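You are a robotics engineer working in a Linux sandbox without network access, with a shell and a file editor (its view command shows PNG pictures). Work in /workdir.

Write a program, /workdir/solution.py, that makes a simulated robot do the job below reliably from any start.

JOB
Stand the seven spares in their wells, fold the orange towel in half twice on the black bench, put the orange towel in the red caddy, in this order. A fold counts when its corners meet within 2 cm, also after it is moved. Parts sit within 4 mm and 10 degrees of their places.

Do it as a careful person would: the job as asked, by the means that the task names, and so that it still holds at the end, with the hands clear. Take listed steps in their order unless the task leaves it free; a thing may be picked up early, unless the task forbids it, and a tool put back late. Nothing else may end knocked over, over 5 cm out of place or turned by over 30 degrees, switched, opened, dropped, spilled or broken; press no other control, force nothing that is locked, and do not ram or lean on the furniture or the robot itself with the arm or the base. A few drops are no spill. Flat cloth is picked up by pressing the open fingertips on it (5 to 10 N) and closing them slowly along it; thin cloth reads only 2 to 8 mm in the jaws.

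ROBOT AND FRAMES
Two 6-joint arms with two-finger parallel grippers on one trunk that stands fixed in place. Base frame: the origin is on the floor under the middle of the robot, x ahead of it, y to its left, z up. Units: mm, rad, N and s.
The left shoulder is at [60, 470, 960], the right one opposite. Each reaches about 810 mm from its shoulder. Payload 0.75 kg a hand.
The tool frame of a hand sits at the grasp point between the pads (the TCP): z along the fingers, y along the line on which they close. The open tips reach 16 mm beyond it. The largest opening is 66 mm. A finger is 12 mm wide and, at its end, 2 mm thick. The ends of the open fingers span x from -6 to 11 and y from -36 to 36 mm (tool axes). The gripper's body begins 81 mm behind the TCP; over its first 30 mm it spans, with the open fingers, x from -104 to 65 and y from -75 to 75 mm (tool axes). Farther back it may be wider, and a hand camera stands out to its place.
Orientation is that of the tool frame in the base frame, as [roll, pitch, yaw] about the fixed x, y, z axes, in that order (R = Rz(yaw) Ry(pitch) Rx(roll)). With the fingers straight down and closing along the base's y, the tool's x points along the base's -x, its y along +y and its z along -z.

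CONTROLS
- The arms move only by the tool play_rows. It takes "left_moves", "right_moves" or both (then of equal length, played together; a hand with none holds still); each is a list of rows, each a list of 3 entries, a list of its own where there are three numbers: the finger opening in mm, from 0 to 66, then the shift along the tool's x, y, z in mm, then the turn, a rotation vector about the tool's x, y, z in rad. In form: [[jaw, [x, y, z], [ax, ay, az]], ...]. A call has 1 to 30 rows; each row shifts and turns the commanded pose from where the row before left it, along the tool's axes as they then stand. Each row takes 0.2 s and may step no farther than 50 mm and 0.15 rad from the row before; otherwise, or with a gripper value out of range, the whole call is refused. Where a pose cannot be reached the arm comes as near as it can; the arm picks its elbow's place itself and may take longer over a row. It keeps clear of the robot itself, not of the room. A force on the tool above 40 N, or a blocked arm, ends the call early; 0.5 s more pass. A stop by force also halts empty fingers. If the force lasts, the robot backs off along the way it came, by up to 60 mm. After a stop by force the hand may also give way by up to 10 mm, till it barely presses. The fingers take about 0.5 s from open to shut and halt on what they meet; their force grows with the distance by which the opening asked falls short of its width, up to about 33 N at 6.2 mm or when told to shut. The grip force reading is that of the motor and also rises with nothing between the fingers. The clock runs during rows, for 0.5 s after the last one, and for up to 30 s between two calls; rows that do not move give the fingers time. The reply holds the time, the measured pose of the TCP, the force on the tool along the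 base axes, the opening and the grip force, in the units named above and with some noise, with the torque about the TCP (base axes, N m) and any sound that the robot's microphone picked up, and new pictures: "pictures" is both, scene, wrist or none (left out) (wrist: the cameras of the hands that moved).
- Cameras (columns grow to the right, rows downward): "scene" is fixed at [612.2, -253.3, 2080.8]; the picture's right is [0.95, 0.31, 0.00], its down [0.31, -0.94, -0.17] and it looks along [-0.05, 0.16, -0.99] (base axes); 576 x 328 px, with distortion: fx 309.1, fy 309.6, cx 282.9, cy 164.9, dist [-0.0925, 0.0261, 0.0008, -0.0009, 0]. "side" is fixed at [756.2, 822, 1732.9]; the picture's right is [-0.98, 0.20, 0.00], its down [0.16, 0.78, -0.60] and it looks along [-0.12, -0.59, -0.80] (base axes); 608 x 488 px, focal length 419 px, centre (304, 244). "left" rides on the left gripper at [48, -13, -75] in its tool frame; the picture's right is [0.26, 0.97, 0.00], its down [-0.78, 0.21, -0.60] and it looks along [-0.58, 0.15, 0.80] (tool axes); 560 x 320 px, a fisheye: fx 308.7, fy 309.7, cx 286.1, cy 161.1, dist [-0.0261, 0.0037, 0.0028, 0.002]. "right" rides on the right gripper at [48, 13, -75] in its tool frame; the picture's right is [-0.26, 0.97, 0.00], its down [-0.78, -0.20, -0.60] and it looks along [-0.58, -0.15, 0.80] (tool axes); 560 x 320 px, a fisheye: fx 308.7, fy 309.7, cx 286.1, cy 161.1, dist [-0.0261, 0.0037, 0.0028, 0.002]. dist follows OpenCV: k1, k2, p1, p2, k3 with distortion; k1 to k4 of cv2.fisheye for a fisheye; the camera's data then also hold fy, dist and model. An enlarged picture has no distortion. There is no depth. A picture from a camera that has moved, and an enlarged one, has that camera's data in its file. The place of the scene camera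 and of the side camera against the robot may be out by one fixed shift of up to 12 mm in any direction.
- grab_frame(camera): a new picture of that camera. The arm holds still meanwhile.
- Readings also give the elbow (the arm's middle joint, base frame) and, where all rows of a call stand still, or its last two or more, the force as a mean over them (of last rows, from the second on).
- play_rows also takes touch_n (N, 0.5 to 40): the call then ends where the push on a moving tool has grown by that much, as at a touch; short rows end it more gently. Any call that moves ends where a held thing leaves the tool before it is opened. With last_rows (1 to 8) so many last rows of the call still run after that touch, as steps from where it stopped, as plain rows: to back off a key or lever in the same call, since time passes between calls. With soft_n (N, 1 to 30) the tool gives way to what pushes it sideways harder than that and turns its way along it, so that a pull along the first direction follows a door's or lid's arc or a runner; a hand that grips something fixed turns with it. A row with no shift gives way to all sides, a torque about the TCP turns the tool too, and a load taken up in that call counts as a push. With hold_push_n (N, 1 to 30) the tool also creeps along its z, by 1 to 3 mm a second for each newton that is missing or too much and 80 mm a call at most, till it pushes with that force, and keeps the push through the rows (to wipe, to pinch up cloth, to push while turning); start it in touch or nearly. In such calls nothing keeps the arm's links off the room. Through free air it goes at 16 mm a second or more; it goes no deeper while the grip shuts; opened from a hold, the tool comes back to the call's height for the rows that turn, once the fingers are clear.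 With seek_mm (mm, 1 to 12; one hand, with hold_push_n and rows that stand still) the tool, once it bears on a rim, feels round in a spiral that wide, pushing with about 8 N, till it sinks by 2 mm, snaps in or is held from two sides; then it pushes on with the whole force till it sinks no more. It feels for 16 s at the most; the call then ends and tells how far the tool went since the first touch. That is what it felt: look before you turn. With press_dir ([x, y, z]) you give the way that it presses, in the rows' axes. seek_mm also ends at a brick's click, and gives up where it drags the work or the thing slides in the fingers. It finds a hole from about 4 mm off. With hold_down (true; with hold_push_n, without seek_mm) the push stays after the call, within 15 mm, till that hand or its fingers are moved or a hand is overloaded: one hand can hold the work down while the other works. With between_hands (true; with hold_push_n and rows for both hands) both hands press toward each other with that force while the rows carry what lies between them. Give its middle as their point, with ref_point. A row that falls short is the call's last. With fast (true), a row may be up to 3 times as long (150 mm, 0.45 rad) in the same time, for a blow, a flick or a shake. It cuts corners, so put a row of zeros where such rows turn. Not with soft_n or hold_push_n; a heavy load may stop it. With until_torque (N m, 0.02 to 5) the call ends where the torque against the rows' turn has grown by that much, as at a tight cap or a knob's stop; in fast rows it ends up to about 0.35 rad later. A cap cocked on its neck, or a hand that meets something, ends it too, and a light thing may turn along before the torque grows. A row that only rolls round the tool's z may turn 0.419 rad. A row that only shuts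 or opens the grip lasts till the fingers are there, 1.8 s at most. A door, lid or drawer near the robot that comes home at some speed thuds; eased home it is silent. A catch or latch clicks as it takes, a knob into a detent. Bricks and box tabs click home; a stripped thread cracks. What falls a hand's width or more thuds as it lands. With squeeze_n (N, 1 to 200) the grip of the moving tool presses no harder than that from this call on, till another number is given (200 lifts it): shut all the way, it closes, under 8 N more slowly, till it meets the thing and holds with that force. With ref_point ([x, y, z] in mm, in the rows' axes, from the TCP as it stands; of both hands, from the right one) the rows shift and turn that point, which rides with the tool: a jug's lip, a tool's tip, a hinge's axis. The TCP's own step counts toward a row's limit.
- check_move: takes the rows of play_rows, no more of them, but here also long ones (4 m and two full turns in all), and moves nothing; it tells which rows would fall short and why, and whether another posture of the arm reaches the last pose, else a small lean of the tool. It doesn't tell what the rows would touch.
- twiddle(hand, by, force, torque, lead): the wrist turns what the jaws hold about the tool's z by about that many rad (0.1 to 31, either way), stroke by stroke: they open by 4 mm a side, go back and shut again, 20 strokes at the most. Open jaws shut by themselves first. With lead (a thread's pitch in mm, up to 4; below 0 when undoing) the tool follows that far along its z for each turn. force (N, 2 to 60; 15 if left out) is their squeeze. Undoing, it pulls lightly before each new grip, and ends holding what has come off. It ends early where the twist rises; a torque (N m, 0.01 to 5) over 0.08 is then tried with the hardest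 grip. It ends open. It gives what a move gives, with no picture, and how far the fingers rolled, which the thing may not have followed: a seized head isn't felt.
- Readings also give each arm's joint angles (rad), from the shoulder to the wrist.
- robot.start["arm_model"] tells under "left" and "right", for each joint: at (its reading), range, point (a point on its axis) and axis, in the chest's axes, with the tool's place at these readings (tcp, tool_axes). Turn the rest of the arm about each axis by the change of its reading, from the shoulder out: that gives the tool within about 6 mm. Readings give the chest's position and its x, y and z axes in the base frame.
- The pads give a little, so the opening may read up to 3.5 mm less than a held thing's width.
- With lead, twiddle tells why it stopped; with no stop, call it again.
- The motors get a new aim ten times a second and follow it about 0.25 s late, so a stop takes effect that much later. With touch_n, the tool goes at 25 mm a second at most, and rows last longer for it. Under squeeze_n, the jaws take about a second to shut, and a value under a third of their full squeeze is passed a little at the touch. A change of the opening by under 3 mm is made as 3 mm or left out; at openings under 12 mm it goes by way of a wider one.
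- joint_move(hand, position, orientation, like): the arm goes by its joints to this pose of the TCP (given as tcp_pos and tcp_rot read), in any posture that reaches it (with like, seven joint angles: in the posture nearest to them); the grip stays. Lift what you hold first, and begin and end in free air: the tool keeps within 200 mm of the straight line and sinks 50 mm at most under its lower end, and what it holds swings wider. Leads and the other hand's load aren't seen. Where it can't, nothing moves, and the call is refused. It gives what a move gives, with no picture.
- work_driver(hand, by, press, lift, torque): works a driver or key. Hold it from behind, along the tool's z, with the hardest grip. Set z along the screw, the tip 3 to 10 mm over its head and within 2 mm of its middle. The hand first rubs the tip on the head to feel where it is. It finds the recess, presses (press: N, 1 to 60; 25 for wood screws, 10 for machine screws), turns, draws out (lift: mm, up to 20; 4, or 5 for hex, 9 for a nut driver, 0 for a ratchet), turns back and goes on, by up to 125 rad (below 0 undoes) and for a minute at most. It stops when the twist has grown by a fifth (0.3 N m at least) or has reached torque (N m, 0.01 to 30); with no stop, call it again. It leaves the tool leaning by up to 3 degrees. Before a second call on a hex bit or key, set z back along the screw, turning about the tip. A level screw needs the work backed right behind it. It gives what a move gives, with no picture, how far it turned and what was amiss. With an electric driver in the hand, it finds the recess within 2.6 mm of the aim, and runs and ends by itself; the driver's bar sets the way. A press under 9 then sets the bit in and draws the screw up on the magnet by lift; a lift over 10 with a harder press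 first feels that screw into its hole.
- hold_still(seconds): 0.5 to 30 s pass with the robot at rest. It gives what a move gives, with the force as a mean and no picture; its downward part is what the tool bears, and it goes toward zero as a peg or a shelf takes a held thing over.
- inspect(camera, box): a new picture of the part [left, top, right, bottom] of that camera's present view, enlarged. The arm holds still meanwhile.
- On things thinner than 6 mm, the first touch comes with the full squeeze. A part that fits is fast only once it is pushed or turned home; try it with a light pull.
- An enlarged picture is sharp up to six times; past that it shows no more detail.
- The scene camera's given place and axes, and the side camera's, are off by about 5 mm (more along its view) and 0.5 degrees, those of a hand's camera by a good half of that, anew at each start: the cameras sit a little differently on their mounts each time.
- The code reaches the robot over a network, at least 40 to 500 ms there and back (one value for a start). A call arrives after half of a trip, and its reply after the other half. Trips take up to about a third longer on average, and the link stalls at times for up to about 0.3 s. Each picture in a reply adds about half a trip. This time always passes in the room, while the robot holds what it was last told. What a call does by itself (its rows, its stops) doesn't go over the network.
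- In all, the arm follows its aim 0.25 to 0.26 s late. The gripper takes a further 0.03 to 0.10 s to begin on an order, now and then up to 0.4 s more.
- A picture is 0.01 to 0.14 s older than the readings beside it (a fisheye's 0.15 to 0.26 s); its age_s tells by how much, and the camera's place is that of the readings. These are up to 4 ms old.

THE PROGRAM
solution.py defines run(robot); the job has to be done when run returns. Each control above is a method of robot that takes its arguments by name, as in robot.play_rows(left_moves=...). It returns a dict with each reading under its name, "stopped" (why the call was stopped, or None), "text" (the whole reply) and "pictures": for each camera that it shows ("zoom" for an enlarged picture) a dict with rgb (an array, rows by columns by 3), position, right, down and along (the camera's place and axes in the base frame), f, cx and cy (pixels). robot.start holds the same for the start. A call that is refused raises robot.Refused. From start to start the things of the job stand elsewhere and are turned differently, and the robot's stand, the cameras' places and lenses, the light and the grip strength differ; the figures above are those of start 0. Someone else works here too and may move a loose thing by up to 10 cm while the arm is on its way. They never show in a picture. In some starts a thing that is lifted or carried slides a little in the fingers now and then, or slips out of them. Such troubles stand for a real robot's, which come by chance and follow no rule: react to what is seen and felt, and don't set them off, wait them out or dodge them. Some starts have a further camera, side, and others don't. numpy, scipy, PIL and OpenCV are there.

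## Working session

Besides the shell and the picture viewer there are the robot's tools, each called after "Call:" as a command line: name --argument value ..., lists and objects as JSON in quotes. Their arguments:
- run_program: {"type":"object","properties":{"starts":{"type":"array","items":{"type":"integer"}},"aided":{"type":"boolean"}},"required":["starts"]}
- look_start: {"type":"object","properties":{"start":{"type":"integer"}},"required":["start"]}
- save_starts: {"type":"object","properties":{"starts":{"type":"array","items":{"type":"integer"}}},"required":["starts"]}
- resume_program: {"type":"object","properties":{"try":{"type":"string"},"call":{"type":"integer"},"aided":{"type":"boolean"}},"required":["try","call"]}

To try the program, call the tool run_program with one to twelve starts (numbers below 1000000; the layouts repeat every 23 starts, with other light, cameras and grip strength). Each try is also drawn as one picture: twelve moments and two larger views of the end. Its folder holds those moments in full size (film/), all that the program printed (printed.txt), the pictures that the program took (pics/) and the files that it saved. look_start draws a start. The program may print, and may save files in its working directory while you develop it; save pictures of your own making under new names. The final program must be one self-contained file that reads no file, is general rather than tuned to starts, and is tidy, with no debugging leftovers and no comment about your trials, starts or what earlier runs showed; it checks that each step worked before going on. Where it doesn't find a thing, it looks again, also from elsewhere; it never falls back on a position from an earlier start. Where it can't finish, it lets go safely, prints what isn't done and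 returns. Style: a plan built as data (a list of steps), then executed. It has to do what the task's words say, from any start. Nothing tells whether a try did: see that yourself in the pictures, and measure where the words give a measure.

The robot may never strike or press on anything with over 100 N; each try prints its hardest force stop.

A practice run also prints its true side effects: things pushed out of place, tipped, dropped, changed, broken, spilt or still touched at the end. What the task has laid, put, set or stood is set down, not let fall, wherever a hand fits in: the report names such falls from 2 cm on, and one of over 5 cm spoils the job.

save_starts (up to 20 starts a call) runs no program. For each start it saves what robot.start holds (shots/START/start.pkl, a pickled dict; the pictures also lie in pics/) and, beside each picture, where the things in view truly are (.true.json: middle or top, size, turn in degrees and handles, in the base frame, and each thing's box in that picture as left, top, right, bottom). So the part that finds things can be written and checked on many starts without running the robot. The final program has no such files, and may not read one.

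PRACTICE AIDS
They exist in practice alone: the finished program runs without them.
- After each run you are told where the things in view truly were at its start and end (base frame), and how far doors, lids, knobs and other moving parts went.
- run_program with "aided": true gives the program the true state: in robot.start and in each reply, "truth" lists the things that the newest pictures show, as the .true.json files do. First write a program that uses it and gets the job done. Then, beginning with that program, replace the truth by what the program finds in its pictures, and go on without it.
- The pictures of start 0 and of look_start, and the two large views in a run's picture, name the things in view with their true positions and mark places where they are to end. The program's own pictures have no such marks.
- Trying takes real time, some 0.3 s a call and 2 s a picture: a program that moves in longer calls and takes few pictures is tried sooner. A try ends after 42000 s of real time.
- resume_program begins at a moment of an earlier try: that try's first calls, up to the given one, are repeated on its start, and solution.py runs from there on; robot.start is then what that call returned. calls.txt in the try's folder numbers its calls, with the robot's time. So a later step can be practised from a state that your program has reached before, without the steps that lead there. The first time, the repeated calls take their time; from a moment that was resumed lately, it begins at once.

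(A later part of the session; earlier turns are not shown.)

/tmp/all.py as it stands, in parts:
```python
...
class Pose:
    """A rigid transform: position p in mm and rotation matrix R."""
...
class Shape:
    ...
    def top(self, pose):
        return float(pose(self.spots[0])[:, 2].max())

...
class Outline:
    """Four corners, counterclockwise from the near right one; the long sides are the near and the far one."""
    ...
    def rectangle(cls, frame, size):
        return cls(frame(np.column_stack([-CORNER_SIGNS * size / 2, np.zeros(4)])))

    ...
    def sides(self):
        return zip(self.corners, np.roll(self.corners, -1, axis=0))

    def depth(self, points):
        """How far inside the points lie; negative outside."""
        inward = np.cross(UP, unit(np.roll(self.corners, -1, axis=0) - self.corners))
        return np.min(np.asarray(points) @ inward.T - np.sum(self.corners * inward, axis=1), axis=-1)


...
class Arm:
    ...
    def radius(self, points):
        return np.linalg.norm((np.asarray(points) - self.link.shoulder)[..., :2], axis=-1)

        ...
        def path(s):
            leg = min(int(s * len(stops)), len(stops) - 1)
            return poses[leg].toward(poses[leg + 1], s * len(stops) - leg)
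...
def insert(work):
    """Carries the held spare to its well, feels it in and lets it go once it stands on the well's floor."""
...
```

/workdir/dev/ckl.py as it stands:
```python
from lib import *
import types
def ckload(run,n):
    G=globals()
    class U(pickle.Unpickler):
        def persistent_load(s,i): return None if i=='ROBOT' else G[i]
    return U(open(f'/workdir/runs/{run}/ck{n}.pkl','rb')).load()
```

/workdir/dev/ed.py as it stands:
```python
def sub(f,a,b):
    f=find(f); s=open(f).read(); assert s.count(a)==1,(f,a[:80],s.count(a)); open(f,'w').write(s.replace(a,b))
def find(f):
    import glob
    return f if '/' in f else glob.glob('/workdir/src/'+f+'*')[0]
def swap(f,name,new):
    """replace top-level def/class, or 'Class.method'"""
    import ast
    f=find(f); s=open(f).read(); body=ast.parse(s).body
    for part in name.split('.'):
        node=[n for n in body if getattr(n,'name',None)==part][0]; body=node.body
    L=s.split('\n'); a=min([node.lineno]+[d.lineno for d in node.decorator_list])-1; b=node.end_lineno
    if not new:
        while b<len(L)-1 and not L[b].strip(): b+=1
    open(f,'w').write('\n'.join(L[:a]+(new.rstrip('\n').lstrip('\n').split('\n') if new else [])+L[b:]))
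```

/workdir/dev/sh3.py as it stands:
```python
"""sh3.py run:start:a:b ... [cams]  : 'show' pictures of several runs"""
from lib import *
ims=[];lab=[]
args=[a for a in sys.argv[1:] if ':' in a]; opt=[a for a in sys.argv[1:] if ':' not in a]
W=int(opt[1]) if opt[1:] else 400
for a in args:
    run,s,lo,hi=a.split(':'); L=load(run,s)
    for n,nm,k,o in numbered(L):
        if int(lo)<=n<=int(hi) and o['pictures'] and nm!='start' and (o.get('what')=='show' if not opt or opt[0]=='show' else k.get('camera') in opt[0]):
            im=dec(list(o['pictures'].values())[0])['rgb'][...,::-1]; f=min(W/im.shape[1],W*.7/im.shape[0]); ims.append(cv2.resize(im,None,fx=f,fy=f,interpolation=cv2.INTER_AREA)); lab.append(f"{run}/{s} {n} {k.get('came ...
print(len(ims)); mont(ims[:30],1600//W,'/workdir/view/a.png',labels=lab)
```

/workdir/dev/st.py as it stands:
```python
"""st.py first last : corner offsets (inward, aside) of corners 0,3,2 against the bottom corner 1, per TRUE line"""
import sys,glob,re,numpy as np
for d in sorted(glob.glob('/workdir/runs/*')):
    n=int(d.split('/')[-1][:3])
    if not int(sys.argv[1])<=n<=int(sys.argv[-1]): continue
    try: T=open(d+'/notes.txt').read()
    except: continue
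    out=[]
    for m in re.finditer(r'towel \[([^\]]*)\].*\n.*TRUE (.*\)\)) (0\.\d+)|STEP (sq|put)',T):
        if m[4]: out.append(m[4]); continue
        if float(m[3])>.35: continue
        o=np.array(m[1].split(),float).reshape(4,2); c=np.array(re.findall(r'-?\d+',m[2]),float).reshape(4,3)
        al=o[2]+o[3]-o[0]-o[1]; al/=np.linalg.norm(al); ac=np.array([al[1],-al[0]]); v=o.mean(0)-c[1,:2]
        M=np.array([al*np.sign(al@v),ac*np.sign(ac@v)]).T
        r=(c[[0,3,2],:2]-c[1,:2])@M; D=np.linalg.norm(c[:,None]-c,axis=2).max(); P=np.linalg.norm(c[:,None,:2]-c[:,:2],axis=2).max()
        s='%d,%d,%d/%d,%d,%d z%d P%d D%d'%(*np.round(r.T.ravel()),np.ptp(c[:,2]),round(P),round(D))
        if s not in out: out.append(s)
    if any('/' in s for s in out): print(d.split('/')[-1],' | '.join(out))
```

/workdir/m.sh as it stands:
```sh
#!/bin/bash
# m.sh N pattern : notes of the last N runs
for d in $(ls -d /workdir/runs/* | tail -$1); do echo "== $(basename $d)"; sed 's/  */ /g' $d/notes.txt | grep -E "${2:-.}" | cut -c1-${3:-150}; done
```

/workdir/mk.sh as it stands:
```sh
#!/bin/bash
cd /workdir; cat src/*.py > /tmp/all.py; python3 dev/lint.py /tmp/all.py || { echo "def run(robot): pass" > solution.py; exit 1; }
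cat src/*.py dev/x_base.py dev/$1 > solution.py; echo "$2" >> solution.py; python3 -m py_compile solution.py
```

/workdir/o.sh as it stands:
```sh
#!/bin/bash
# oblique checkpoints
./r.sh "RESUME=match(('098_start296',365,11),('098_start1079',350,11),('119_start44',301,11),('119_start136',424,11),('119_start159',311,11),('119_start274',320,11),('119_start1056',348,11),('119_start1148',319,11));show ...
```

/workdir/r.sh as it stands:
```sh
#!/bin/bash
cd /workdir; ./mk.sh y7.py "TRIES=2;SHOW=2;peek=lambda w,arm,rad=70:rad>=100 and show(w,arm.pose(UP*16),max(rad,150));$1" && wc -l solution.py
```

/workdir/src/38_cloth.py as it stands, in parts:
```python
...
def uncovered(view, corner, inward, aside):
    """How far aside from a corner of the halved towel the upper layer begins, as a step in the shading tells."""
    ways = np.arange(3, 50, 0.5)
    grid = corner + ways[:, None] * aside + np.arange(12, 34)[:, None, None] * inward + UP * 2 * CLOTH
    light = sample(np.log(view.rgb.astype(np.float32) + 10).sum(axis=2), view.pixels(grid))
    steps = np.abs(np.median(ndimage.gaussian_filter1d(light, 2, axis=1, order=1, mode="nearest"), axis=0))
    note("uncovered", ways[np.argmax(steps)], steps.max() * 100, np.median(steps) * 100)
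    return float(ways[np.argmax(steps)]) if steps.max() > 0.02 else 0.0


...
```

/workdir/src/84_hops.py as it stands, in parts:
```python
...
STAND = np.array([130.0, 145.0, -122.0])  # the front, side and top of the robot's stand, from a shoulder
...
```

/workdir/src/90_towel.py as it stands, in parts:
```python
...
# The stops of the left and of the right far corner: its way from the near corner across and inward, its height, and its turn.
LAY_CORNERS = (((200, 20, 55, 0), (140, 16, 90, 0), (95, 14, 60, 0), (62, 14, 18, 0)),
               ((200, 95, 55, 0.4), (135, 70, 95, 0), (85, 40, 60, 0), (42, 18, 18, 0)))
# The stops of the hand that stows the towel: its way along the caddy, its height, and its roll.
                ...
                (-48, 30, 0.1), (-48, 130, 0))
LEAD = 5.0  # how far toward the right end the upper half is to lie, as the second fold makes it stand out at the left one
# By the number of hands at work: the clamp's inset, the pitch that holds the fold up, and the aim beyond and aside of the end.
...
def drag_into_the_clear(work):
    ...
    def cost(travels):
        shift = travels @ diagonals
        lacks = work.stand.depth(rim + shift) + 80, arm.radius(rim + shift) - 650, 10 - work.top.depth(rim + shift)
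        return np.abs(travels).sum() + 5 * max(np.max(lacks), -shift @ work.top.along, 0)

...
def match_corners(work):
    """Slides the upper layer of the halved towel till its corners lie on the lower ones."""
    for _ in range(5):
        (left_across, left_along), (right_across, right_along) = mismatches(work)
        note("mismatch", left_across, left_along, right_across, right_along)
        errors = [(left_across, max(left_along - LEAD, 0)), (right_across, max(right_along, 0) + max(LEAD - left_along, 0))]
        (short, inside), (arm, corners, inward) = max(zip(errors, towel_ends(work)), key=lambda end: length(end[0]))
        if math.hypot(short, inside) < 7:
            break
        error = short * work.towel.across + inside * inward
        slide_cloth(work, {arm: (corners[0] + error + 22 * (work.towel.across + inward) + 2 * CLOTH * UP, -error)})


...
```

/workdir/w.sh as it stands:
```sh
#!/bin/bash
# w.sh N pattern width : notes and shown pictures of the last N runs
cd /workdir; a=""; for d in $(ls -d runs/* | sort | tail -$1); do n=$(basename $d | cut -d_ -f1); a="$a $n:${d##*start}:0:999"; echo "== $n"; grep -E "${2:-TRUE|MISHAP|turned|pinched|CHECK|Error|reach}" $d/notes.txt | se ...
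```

```bash
cd /workdir/dev; python3 - <<'E'
from ckl import *
for c in (('098_start296',365),('098_start1079',350),('119_start44',301),('119_start136',424)):
    w=ckload(*c); w.stand=Outline.rectangle(Pose(),np.array([380,1340.])); rim=np.concatenate([np.linspace(*s,8) for s in w.towel.sides()]); print(c,w.stand.depth(rim).max(),w.arms[0].radius(rim).max(),w.top.depth(rim).min(),w.arms[0].link.shoulder)
E
grep -h "towel \[" ../runs/150*/notes.txt | head -2;  grep -h "drag " ../runs/150*/notes.txt
```

```text
('098_start296', 365) 14.775927204813797 581.2512962265653 88.20377469893947 [ 60.  470.  959.7]
('098_start1079', 350) -12.788934709109867 628.4948906972104 52.48724753188287 [ 60.1 470.  960. ]
('119_start44', 301) -57.61398990647365 623.5293647122771 64.44938047161213 [  60.  -469.8  960.1]
('119_start136', 424) -57.1028070619825 624.564573277638 60.204844052340945 [  59.8 -470.1  960.1]
[305] towel [   63.2  -887.9   247.  -1064.7   522.   -770.2   350.7  -607.5] 402.17 [255.  236.2] 0.00
[317] towel [   86.9  -886.    280.6 -1043.6   560.4  -762.2   359.7  -612. ] 391.73 [248.5 248.3] 172.00
[305] drag (60 0)
```

```bash
cd /workdir && python3 - <<'E'
import sys; sys.path.insert(0,'dev')
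from ed import *
sub('90','''        lacks = work.stand.depth(rim + shift) + 80, arm.radius(rim + shift) - 650, 10 - work.top.depth(rim + shift)''','''        off_stand = np.linalg.norm(np.maximum(np.abs(rim + shift) - np.abs(arm.link.shoulder) - STAND, 0)[:, :2], axis=1)
        lacks = 85 - off_stand, arm.radius(rim + shift) - 650, 10 - work.top.depth(rim + shift)''')
E
./o.sh "EXP='expS'"
```

```text
3044 solution.py
```

Call:
resume_program --try "119_start44" --call 301 --aided true

```text
start 44: the program ran to its end; ended at 576 s after 24 calls; force stops 0; side effects: none; picture: runs/151_start44/film.png
truly, at the start (base frame, mm): grease pot middle [592.0, -853.0, 770.0], turned -93.0 degrees; small descaler bottle middle [698.0, -532.0, 788.0], turned -75.0 degrees; yellow thermostat carton middle [566.0, -739.0, 781.0], turned -38.0 degrees; drain valve middle [485.0, -598.0, 774.0], turned -102.0 degrees; anode rod middle [396.0, -545.0, 794.0], turned -165.0 degrees; sealant stick middle [651.0, -728.0, 782.0], turned -132.0 degrees; blue lamp carton middle [400.0, -626.0, 773.0], turned 73.0 degrees; orange towel middle [299.0, -833.0, 751.0], its own corners [[68.0, -889.0, 749.0], [250.0, -1063.0, 751.0], [525.0, -773.0, 749.0], [349.0, -605.0, 749.0]], 97% lying open; black bench top [370.0, -971.0, 746.0], turned -138.0 degrees; red caddy top [-14.0, -1137.0, 750.0], turned -138.0 degrees; red caddy middle [13.0, -1113.0, 761.0], turned -138.0 degrees
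truly, at the end (base frame, mm): grease pot middle [188.0, -1142.0, 774.0], turned -156.0 degrees; small descaler bottle middle [152.0, -1103.0, 792.0], turned -156.0 degrees; yellow thermostat carton middle [121.0, -1067.0, 785.0], turned -138.0 degrees; drain valve middle [89.0, -1032.0, 778.0], turned -179.0 degrees; anode rod middle [58.0, -1000.0, 798.0], turned 133.0 degrees; sealant stick middle [30.0, -968.0, 786.0], turned -179.0 degrees; blue lamp carton middle [0.0, -935.0, 777.0], turned 43.0 degrees; orange towel middle [290.0, -822.0, 749.0], its own corners [[59.0, -872.0, 749.0], [245.0, -1051.0, 751.0], [513.0, -760.0, 749.0], [323.0, -587.0, 749.0]], 99% lying open; black bench top [370.0, -971.0, 746.0], turned -138.0 degrees; red caddy top [-14.0, -1137.0, 750.0], turned -138.0 degrees
RESUMED ('119_start44', 301, 11) 0
```

```bash
cd /workdir && ./m.sh 1 "TRUE|CHECK|drag|spread"
```

```text
== 151_start44
[305] TRUE ((68 -889 1) (250 -1063 3) (525 -773 1) (349 -605 1)) 0.97 gaps (252 243 400 400 471 469)
[305] drag (0 0)
[305] spread 0 False True
[325] TRUE ((59 -872 1) (245 -1051 3) (513 -760 1) (323 -587 1)) 0.99 gaps (258 257 396 388 468 471)
[325] CHECKPOINT 325 smooth
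```

```bash
cd /workdir && echo 0 > dev/counter && ./r.sh "RESUME=('151_start44',325,11);EXP='expF';show=lambda *a:0;L1=((200,20,55,0),(140,8,95,0),(95,0,65,0),(55,-2,18,0));VARIANTS=[dict(LAY_CORNERS=(L1,((200,95,55,.4),(135,55,100,0),(85,15,65,0),(38,-5,18,0)))),dict(LAY_CORNERS=(L1,((200,80,70,.4),(150,40,140,0),(90,10,100,0),(36,5,18,0))))]"
```

```text
3044 solution.py
```

Call:
resume_program --try "151_start44" --call 325 --aided true

```text
start 44: the program ran to its end; ended at 695 s after 49 calls; force stops 0; side effects: none; picture: runs/152_start44/film.png
truly, at the start (base frame, mm): grease pot middle [592.0, -853.0, 770.0], turned -93.0 degrees; small descaler bottle middle [698.0, -532.0, 788.0], turned -75.0 degrees; yellow thermostat carton middle [566.0, -739.0, 781.0], turned -38.0 degrees; drain valve middle [485.0, -598.0, 774.0], turned -102.0 degrees; anode rod middle [396.0, -545.0, 794.0], turned -165.0 degrees; sealant stick middle [651.0, -728.0, 782.0], turned -132.0 degrees; blue lamp carton middle [400.0, -626.0, 773.0], turned 73.0 degrees; orange towel middle [299.0, -833.0, 751.0], its own corners [[68.0, -889.0, 749.0], [250.0, -1063.0, 751.0], [525.0, -773.0, 749.0], [349.0, -605.0, 749.0]], 97% lying open; black bench top [370.0, -971.0, 746.0], turned -138.0 degrees; red caddy top [-14.0, -1137.0, 750.0], turned -138.0 degrees; red caddy middle [13.0, -1113.0, 761.0], turned -138.0 degrees
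truly, at the end (base frame, mm): grease pot middle [188.0, -1142.0, 774.0], turned -156.0 degrees; small descaler bottle middle [152.0, -1103.0, 792.0], turned -156.0 degrees; yellow thermostat carton middle [121.0, -1067.0, 785.0], turned -138.0 degrees; drain valve middle [89.0, -1032.0, 778.0], turned -179.0 degrees; anode rod middle [58.0, -1000.0, 798.0], turned 133.0 degrees; sealant stick middle [30.0, -968.0, 786.0], turned -179.0 degrees; blue lamp carton middle [0.0, -935.0, 777.0], turned 43.0 degrees; orange towel middle [243.0, -787.0, 752.0], its own corners [[72.0, -888.0, 749.0], [66.0, -903.0, 752.0], [315.0, -608.0, 757.0], [340.0, -596.0, 749.0]], 51% lying open; black bench top [370.0, -971.0, 746.0], turned -138.0 degrees; red caddy top [-14.0, -1137.0, 750.0], turned -138.0 degrees
```

Call:
resume_program --try "151_start44" --call 325 --aided true

```text
start 44: the program ran to its end; ended at 682 s after 49 calls; force stops 0; side effects: none; picture: runs/153_start44/film.png
truly, at the start (base frame, mm): grease pot middle [592.0, -853.0, 770.0], turned -93.0 degrees; small descaler bottle middle [698.0, -532.0, 788.0], turned -75.0 degrees; yellow thermostat carton middle [566.0, -739.0, 781.0], turned -38.0 degrees; drain valve middle [485.0, -598.0, 774.0], turned -102.0 degrees; anode rod middle [396.0, -545.0, 794.0], turned -165.0 degrees; sealant stick middle [651.0, -728.0, 782.0], turned -132.0 degrees; blue lamp carton middle [400.0, -626.0, 773.0], turned 73.0 degrees; orange towel middle [299.0, -833.0, 751.0], its own corners [[68.0, -889.0, 749.0], [250.0, -1063.0, 751.0], [525.0, -773.0, 749.0], [349.0, -605.0, 749.0]], 97% lying open; black bench top [370.0, -971.0, 746.0], turned -138.0 degrees; red caddy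 top [-14.0, -1137.0, 750.0], turned -138.0 degrees; red caddy middle [13.0, -1113.0, 761.0], turned -138.0 degrees
truly, at the end (base frame, mm): grease pot middle [188.0, -1142.0, 774.0], turned -156.0 degrees; small descaler bottle middle [152.0, -1103.0, 792.0], turned -156.0 degrees; yellow thermostat carton middle [121.0, -1067.0, 785.0], turned -138.0 degrees; drain valve middle [89.0, -1032.0, 778.0], turned -179.0 degrees; anode rod middle [58.0, -1000.0, 798.0], turned 133.0 degrees; sealant stick middle [30.0, -968.0, 786.0], turned -179.0 degrees; blue lamp carton middle [0.0, -935.0, 777.0], turned 43.0 degrees; orange towel middle [246.0, -789.0, 753.0], its own corners [[70.0, -886.0, 749.0], [72.0, -887.0, 755.0], [314.0, -617.0, 757.0], [340.0, -595.0, 749.0]], 51% lying open; black bench top [370.0, -971.0, 746.0], turned -138.0 degrees; red caddy top [-14.0, -1137.0, 750.0], turned -138.0 degrees
```

```bash
cd /workdir && ./w.sh 2 "TRUE|MISHAP|REL|pinched|Error|CHECK" 400 | uniq -f1
```

```text
== 152
[327] TRUE ((59 -872 1) (245 -1051 3) (513 -760 1) (323 -587 1)) 0.99 gaps (258 257 396 388 468 471)
[338] pinched (([-1.3 -0.6 4.4] 7.10))
[349] TRUE ((60 -875 1) (284 -995 3) (368 -609 29) (340 -596 1)) 0.66 gaps (254 31 395 395 407 403)
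[361] pinched (([5.3 8.5 2.6] 7.40))
[372] TRUE ((72 -888 1) (66 -903 4) (315 -608 9) (340 -596 1)) 0.51 gaps (16 28 386 396 371 411)
[374] REL true [-10. 26. 6. -15.] seen [ 0. 23. 0. 0.]
[374] CHECKPOINT 374 
== 153
[327] TRUE ((59 -872 1) (245 -1051 3) (513 -760 1) (323 -587 1)) 0.99 gaps (258 257 396 388 468 471)
[338] pinched (([-1. -1.3 4.3] 4.00))
[349] TRUE ((60 -876 1) (284 -995 3) (365 -608 29) (340 -595 1)) 0.66 gaps (254 28 395 397 406 404)
[361] pinched (([6.5 8.9 3.3] 2.50))
[372] TRUE ((70 -886 1) (72 -887 7) (314 -617 9) (340 -595 1)) 0.51 gaps (2 34 363 397 363 396)
[374] REL true [-4. 34. 2. 1.] seen [ 0. 32. 5. -1.]
[374] CHECKPOINT 374 
8
```

View /workdir/view/a.png

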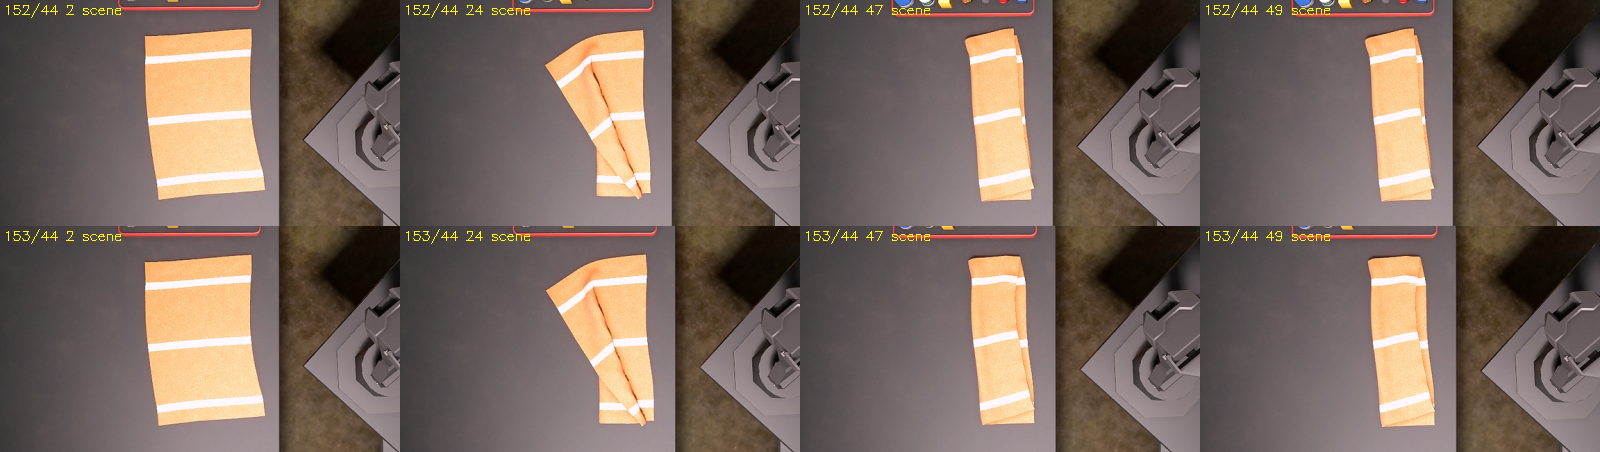

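```bash
cd /workdir && python3 - <<'E'
import sys; sys.path.insert(0,'dev')
from ed import *
sub('90','''(((200, 20, 55, 0), (140, 16, 90, 0), (95, 14, 60, 0), (62, 14, 18, 0)),
               ((200, 95, 55, 0.4), (135, 70, 95, 0), (85, 40, 60, 0), (42, 18, 18, 0)))''','''(((200, 20, 55, 0), (140, 8, 95, 0), (95, 0, 65, 0), (60, -2, 18, 0)),
               ((200, 90, 60, 0.4), (140, 50, 110, 0), (85, 12, 70, 0), (36, 0, 18, 0)))''')
E
./r.sh "RESUME=match(('152_start44',374,12),('153_start44',374,12));UPTO=14;show=lambda *a:0"
```

```text
3044 solution.py
```

Call:
resume_program --try "152_start44" --call 374 --aided true

```text
start 44: the program ran to its end; ended at 804 s after 48 calls; force stops 0; side effects: none; picture: runs/154_start44/film.png
truly, at the start (base frame, mm): grease pot middle [592.0, -853.0, 770.0], turned -93.0 degrees; small descaler bottle middle [698.0, -532.0, 788.0], turned -75.0 degrees; yellow thermostat carton middle [566.0, -739.0, 781.0], turned -38.0 degrees; drain valve middle [485.0, -598.0, 774.0], turned -102.0 degrees; anode rod middle [396.0, -545.0, 794.0], turned -165.0 degrees; sealant stick middle [651.0, -728.0, 782.0], turned -132.0 degrees; blue lamp carton middle [400.0, -626.0, 773.0], turned 73.0 degrees; orange towel middle [299.0, -833.0, 751.0], its own corners [[68.0, -889.0, 749.0], [250.0, -1063.0, 751.0], [525.0, -773.0, 749.0], [349.0, -605.0, 749.0]], 97% lying open; black bench top [370.0, -971.0, 746.0], turned -138.0 degrees; red caddy top [-14.0, -1137.0, 750.0], turned -138.0 degrees; red caddy middle [13.0, -1113.0, 761.0], turned -138.0 degrees
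truly, at the end (base frame, mm): grease pot middle [188.0, -1142.0, 774.0], turned -156.0 degrees; small descaler bottle middle [152.0, -1103.0, 792.0], turned -156.0 degrees; yellow thermostat carton middle [121.0, -1067.0, 785.0], turned -138.0 degrees; drain valve middle [89.0, -1032.0, 778.0], turned -179.0 degrees; anode rod middle [58.0, -1000.0, 798.0], turned 133.0 degrees; sealant stick middle [30.0, -968.0, 786.0], turned -179.0 degrees; blue lamp carton middle [0.0, -935.0, 777.0], turned 43.0 degrees; orange towel middle [294.0, -728.0, 759.0], its own corners [[181.0, -743.0, 749.0], [182.0, -748.0, 754.0], [184.0, -751.0, 763.0], [190.0, -751.0, 769.0]], 27% lying open; black bench top [370.0, -971.0, 746.0], turned -138.0 degrees; red caddy top [-14.0, -1137.0, 750.0], turned -138.0 degrees
RESUMED ('152_start44', 374, 12) 1
```

Call:
resume_program --try "153_start44" --call 374 --aided true

```text
start 44: the program ran to its end; ended at 789 s after 47 calls; force stops 0; side effects: none; picture: runs/155_start44/film.png
truly, at the start (base frame, mm): grease pot middle [592.0, -853.0, 770.0], turned -93.0 degrees; small descaler bottle middle [698.0, -532.0, 788.0], turned -75.0 degrees; yellow thermostat carton middle [566.0, -739.0, 781.0], turned -38.0 degrees; drain valve middle [485.0, -598.0, 774.0], turned -102.0 degrees; anode rod middle [396.0, -545.0, 794.0], turned -165.0 degrees; sealant stick middle [651.0, -728.0, 782.0], turned -132.0 degrees; blue lamp carton middle [400.0, -626.0, 773.0], turned 73.0 degrees; orange towel middle [299.0, -833.0, 751.0], its own corners [[68.0, -889.0, 749.0], [250.0, -1063.0, 751.0], [525.0, -773.0, 749.0], [349.0, -605.0, 749.0]], 97% lying open; black bench top [370.0, -971.0,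 746.0], turned -138.0 degrees; red caddy top [-14.0, -1137.0, 750.0], turned -138.0 degrees; red caddy middle [13.0, -1113.0, 761.0], turned -138.0 degrees
truly, at the end (base frame, mm): grease pot middle [188.0, -1142.0, 774.0], turned -156.0 degrees; small descaler bottle middle [152.0, -1103.0, 792.0], turned -156.0 degrees; yellow thermostat carton middle [121.0, -1067.0, 785.0], turned -138.0 degrees; drain valve middle [89.0, -1032.0, 778.0], turned -179.0 degrees; anode rod middle [58.0, -1000.0, 798.0], turned 133.0 degrees; sealant stick middle [30.0, -968.0, 786.0], turned -179.0 degrees; blue lamp carton middle [0.0, -935.0, 777.0], turned 43.0 degrees; orange towel middle [294.0, -737.0, 759.0], its own corners [[181.0, -757.0, 749.0], [187.0, -759.0, 755.0], [186.0, -758.0, 763.0], [185.0, -752.0, 767.0]], 27% lying open; black bench top [370.0, -971.0, 746.0], turned -138.0 degrees; red caddy top [-14.0, -1137.0, 750.0], turned -138.0 degrees
RESUMED ('153_start44', 374, 12) 1
```

```bash
cd /workdir && ./w.sh 2 "MISHAP|REL|slid|Error|CHECK" 266 | uniq -f1; python3 dev/st.py 154 155
```

```text
== 154
[376] REL true [-10. 26. 6. -15.] seen [ 0. 22. 0. 0.]
[384] slid (([11.9 12.8 -0. ] [ 1.6 -3.3 -0.2]))
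[388] REL true [ -8. 15. 5. -13.] seen [ 4. 14. 0. 2.]
[395] slid (([ 3.5 9.6 -0. ] [ 1.6 -2.2 -0.3]))
[399] REL true [-7. 5. 1. -4.] seen [4. 4. 4. 3.]
[399] CHECKPOINT 399 63s
[422] CHECKPOINT 422 79s
== 155
[376] REL true [-4. 34. 2. 1.] seen [ 0. 32. 5. -1.]
[384] slid (([18.3 19.7 -0. ] [ 3.2 -0.3 0.1]))
[388] REL true [ 0. 15. 1. -0.] seen [ 5. 12. 4. -1.]
[394] slid (([ 1.1 8.4 -0. ] [ 2.3 -0.7 -0.4]))
[398] REL true [-0. 7. 3. -0.] seen [0. 6. 4. 3.]
[398] CHECKPOINT 398 69s
[421] CHECKPOINT 421 93s
10
154_start44 3,4,-1/-4,8,4 z20 P12 D23
155_start44 -3,3,0/-6,-7,-1 z18 P7 D19
```

View /workdir/view/a.png

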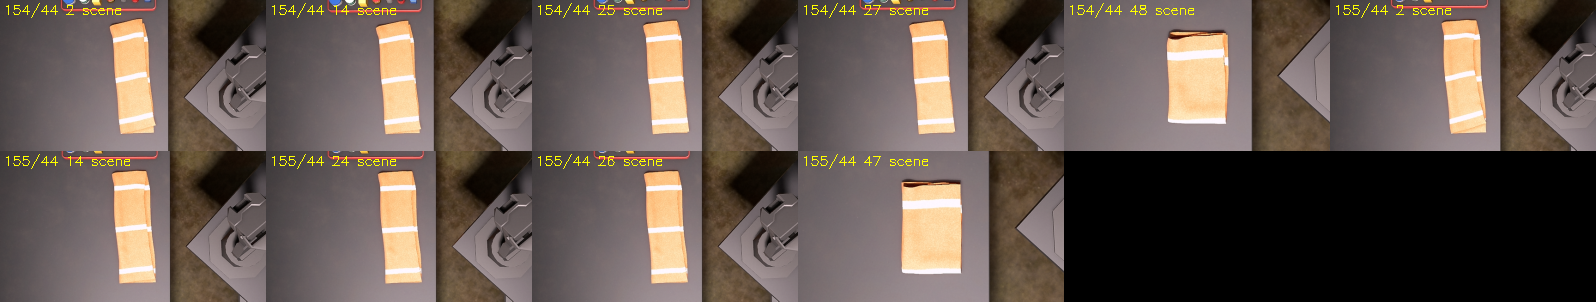

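```bash
cd /workdir && python3 - <<'E'
import sys; sys.path.insert(0,'dev')
from ed import *
sub('38','return float(ways[np.argmax(steps)]) if','return float(ways[np.argmax(steps)] - ways[0]) if')
sub('90','LEAD = 5.0','LEAD = 7.0')
sub('90','math.hypot(short, inside) < 7','math.hypot(short, inside) < 4 + strokes')
sub('90','''    for _ in range(5):
        (left_across''','''    for strokes in range(5):
        (left_across''')
E
./r.sh "TRIES=10;show=lambda *a:0;peek=lambda *a:0"
```

```text
3044 solution.py
```

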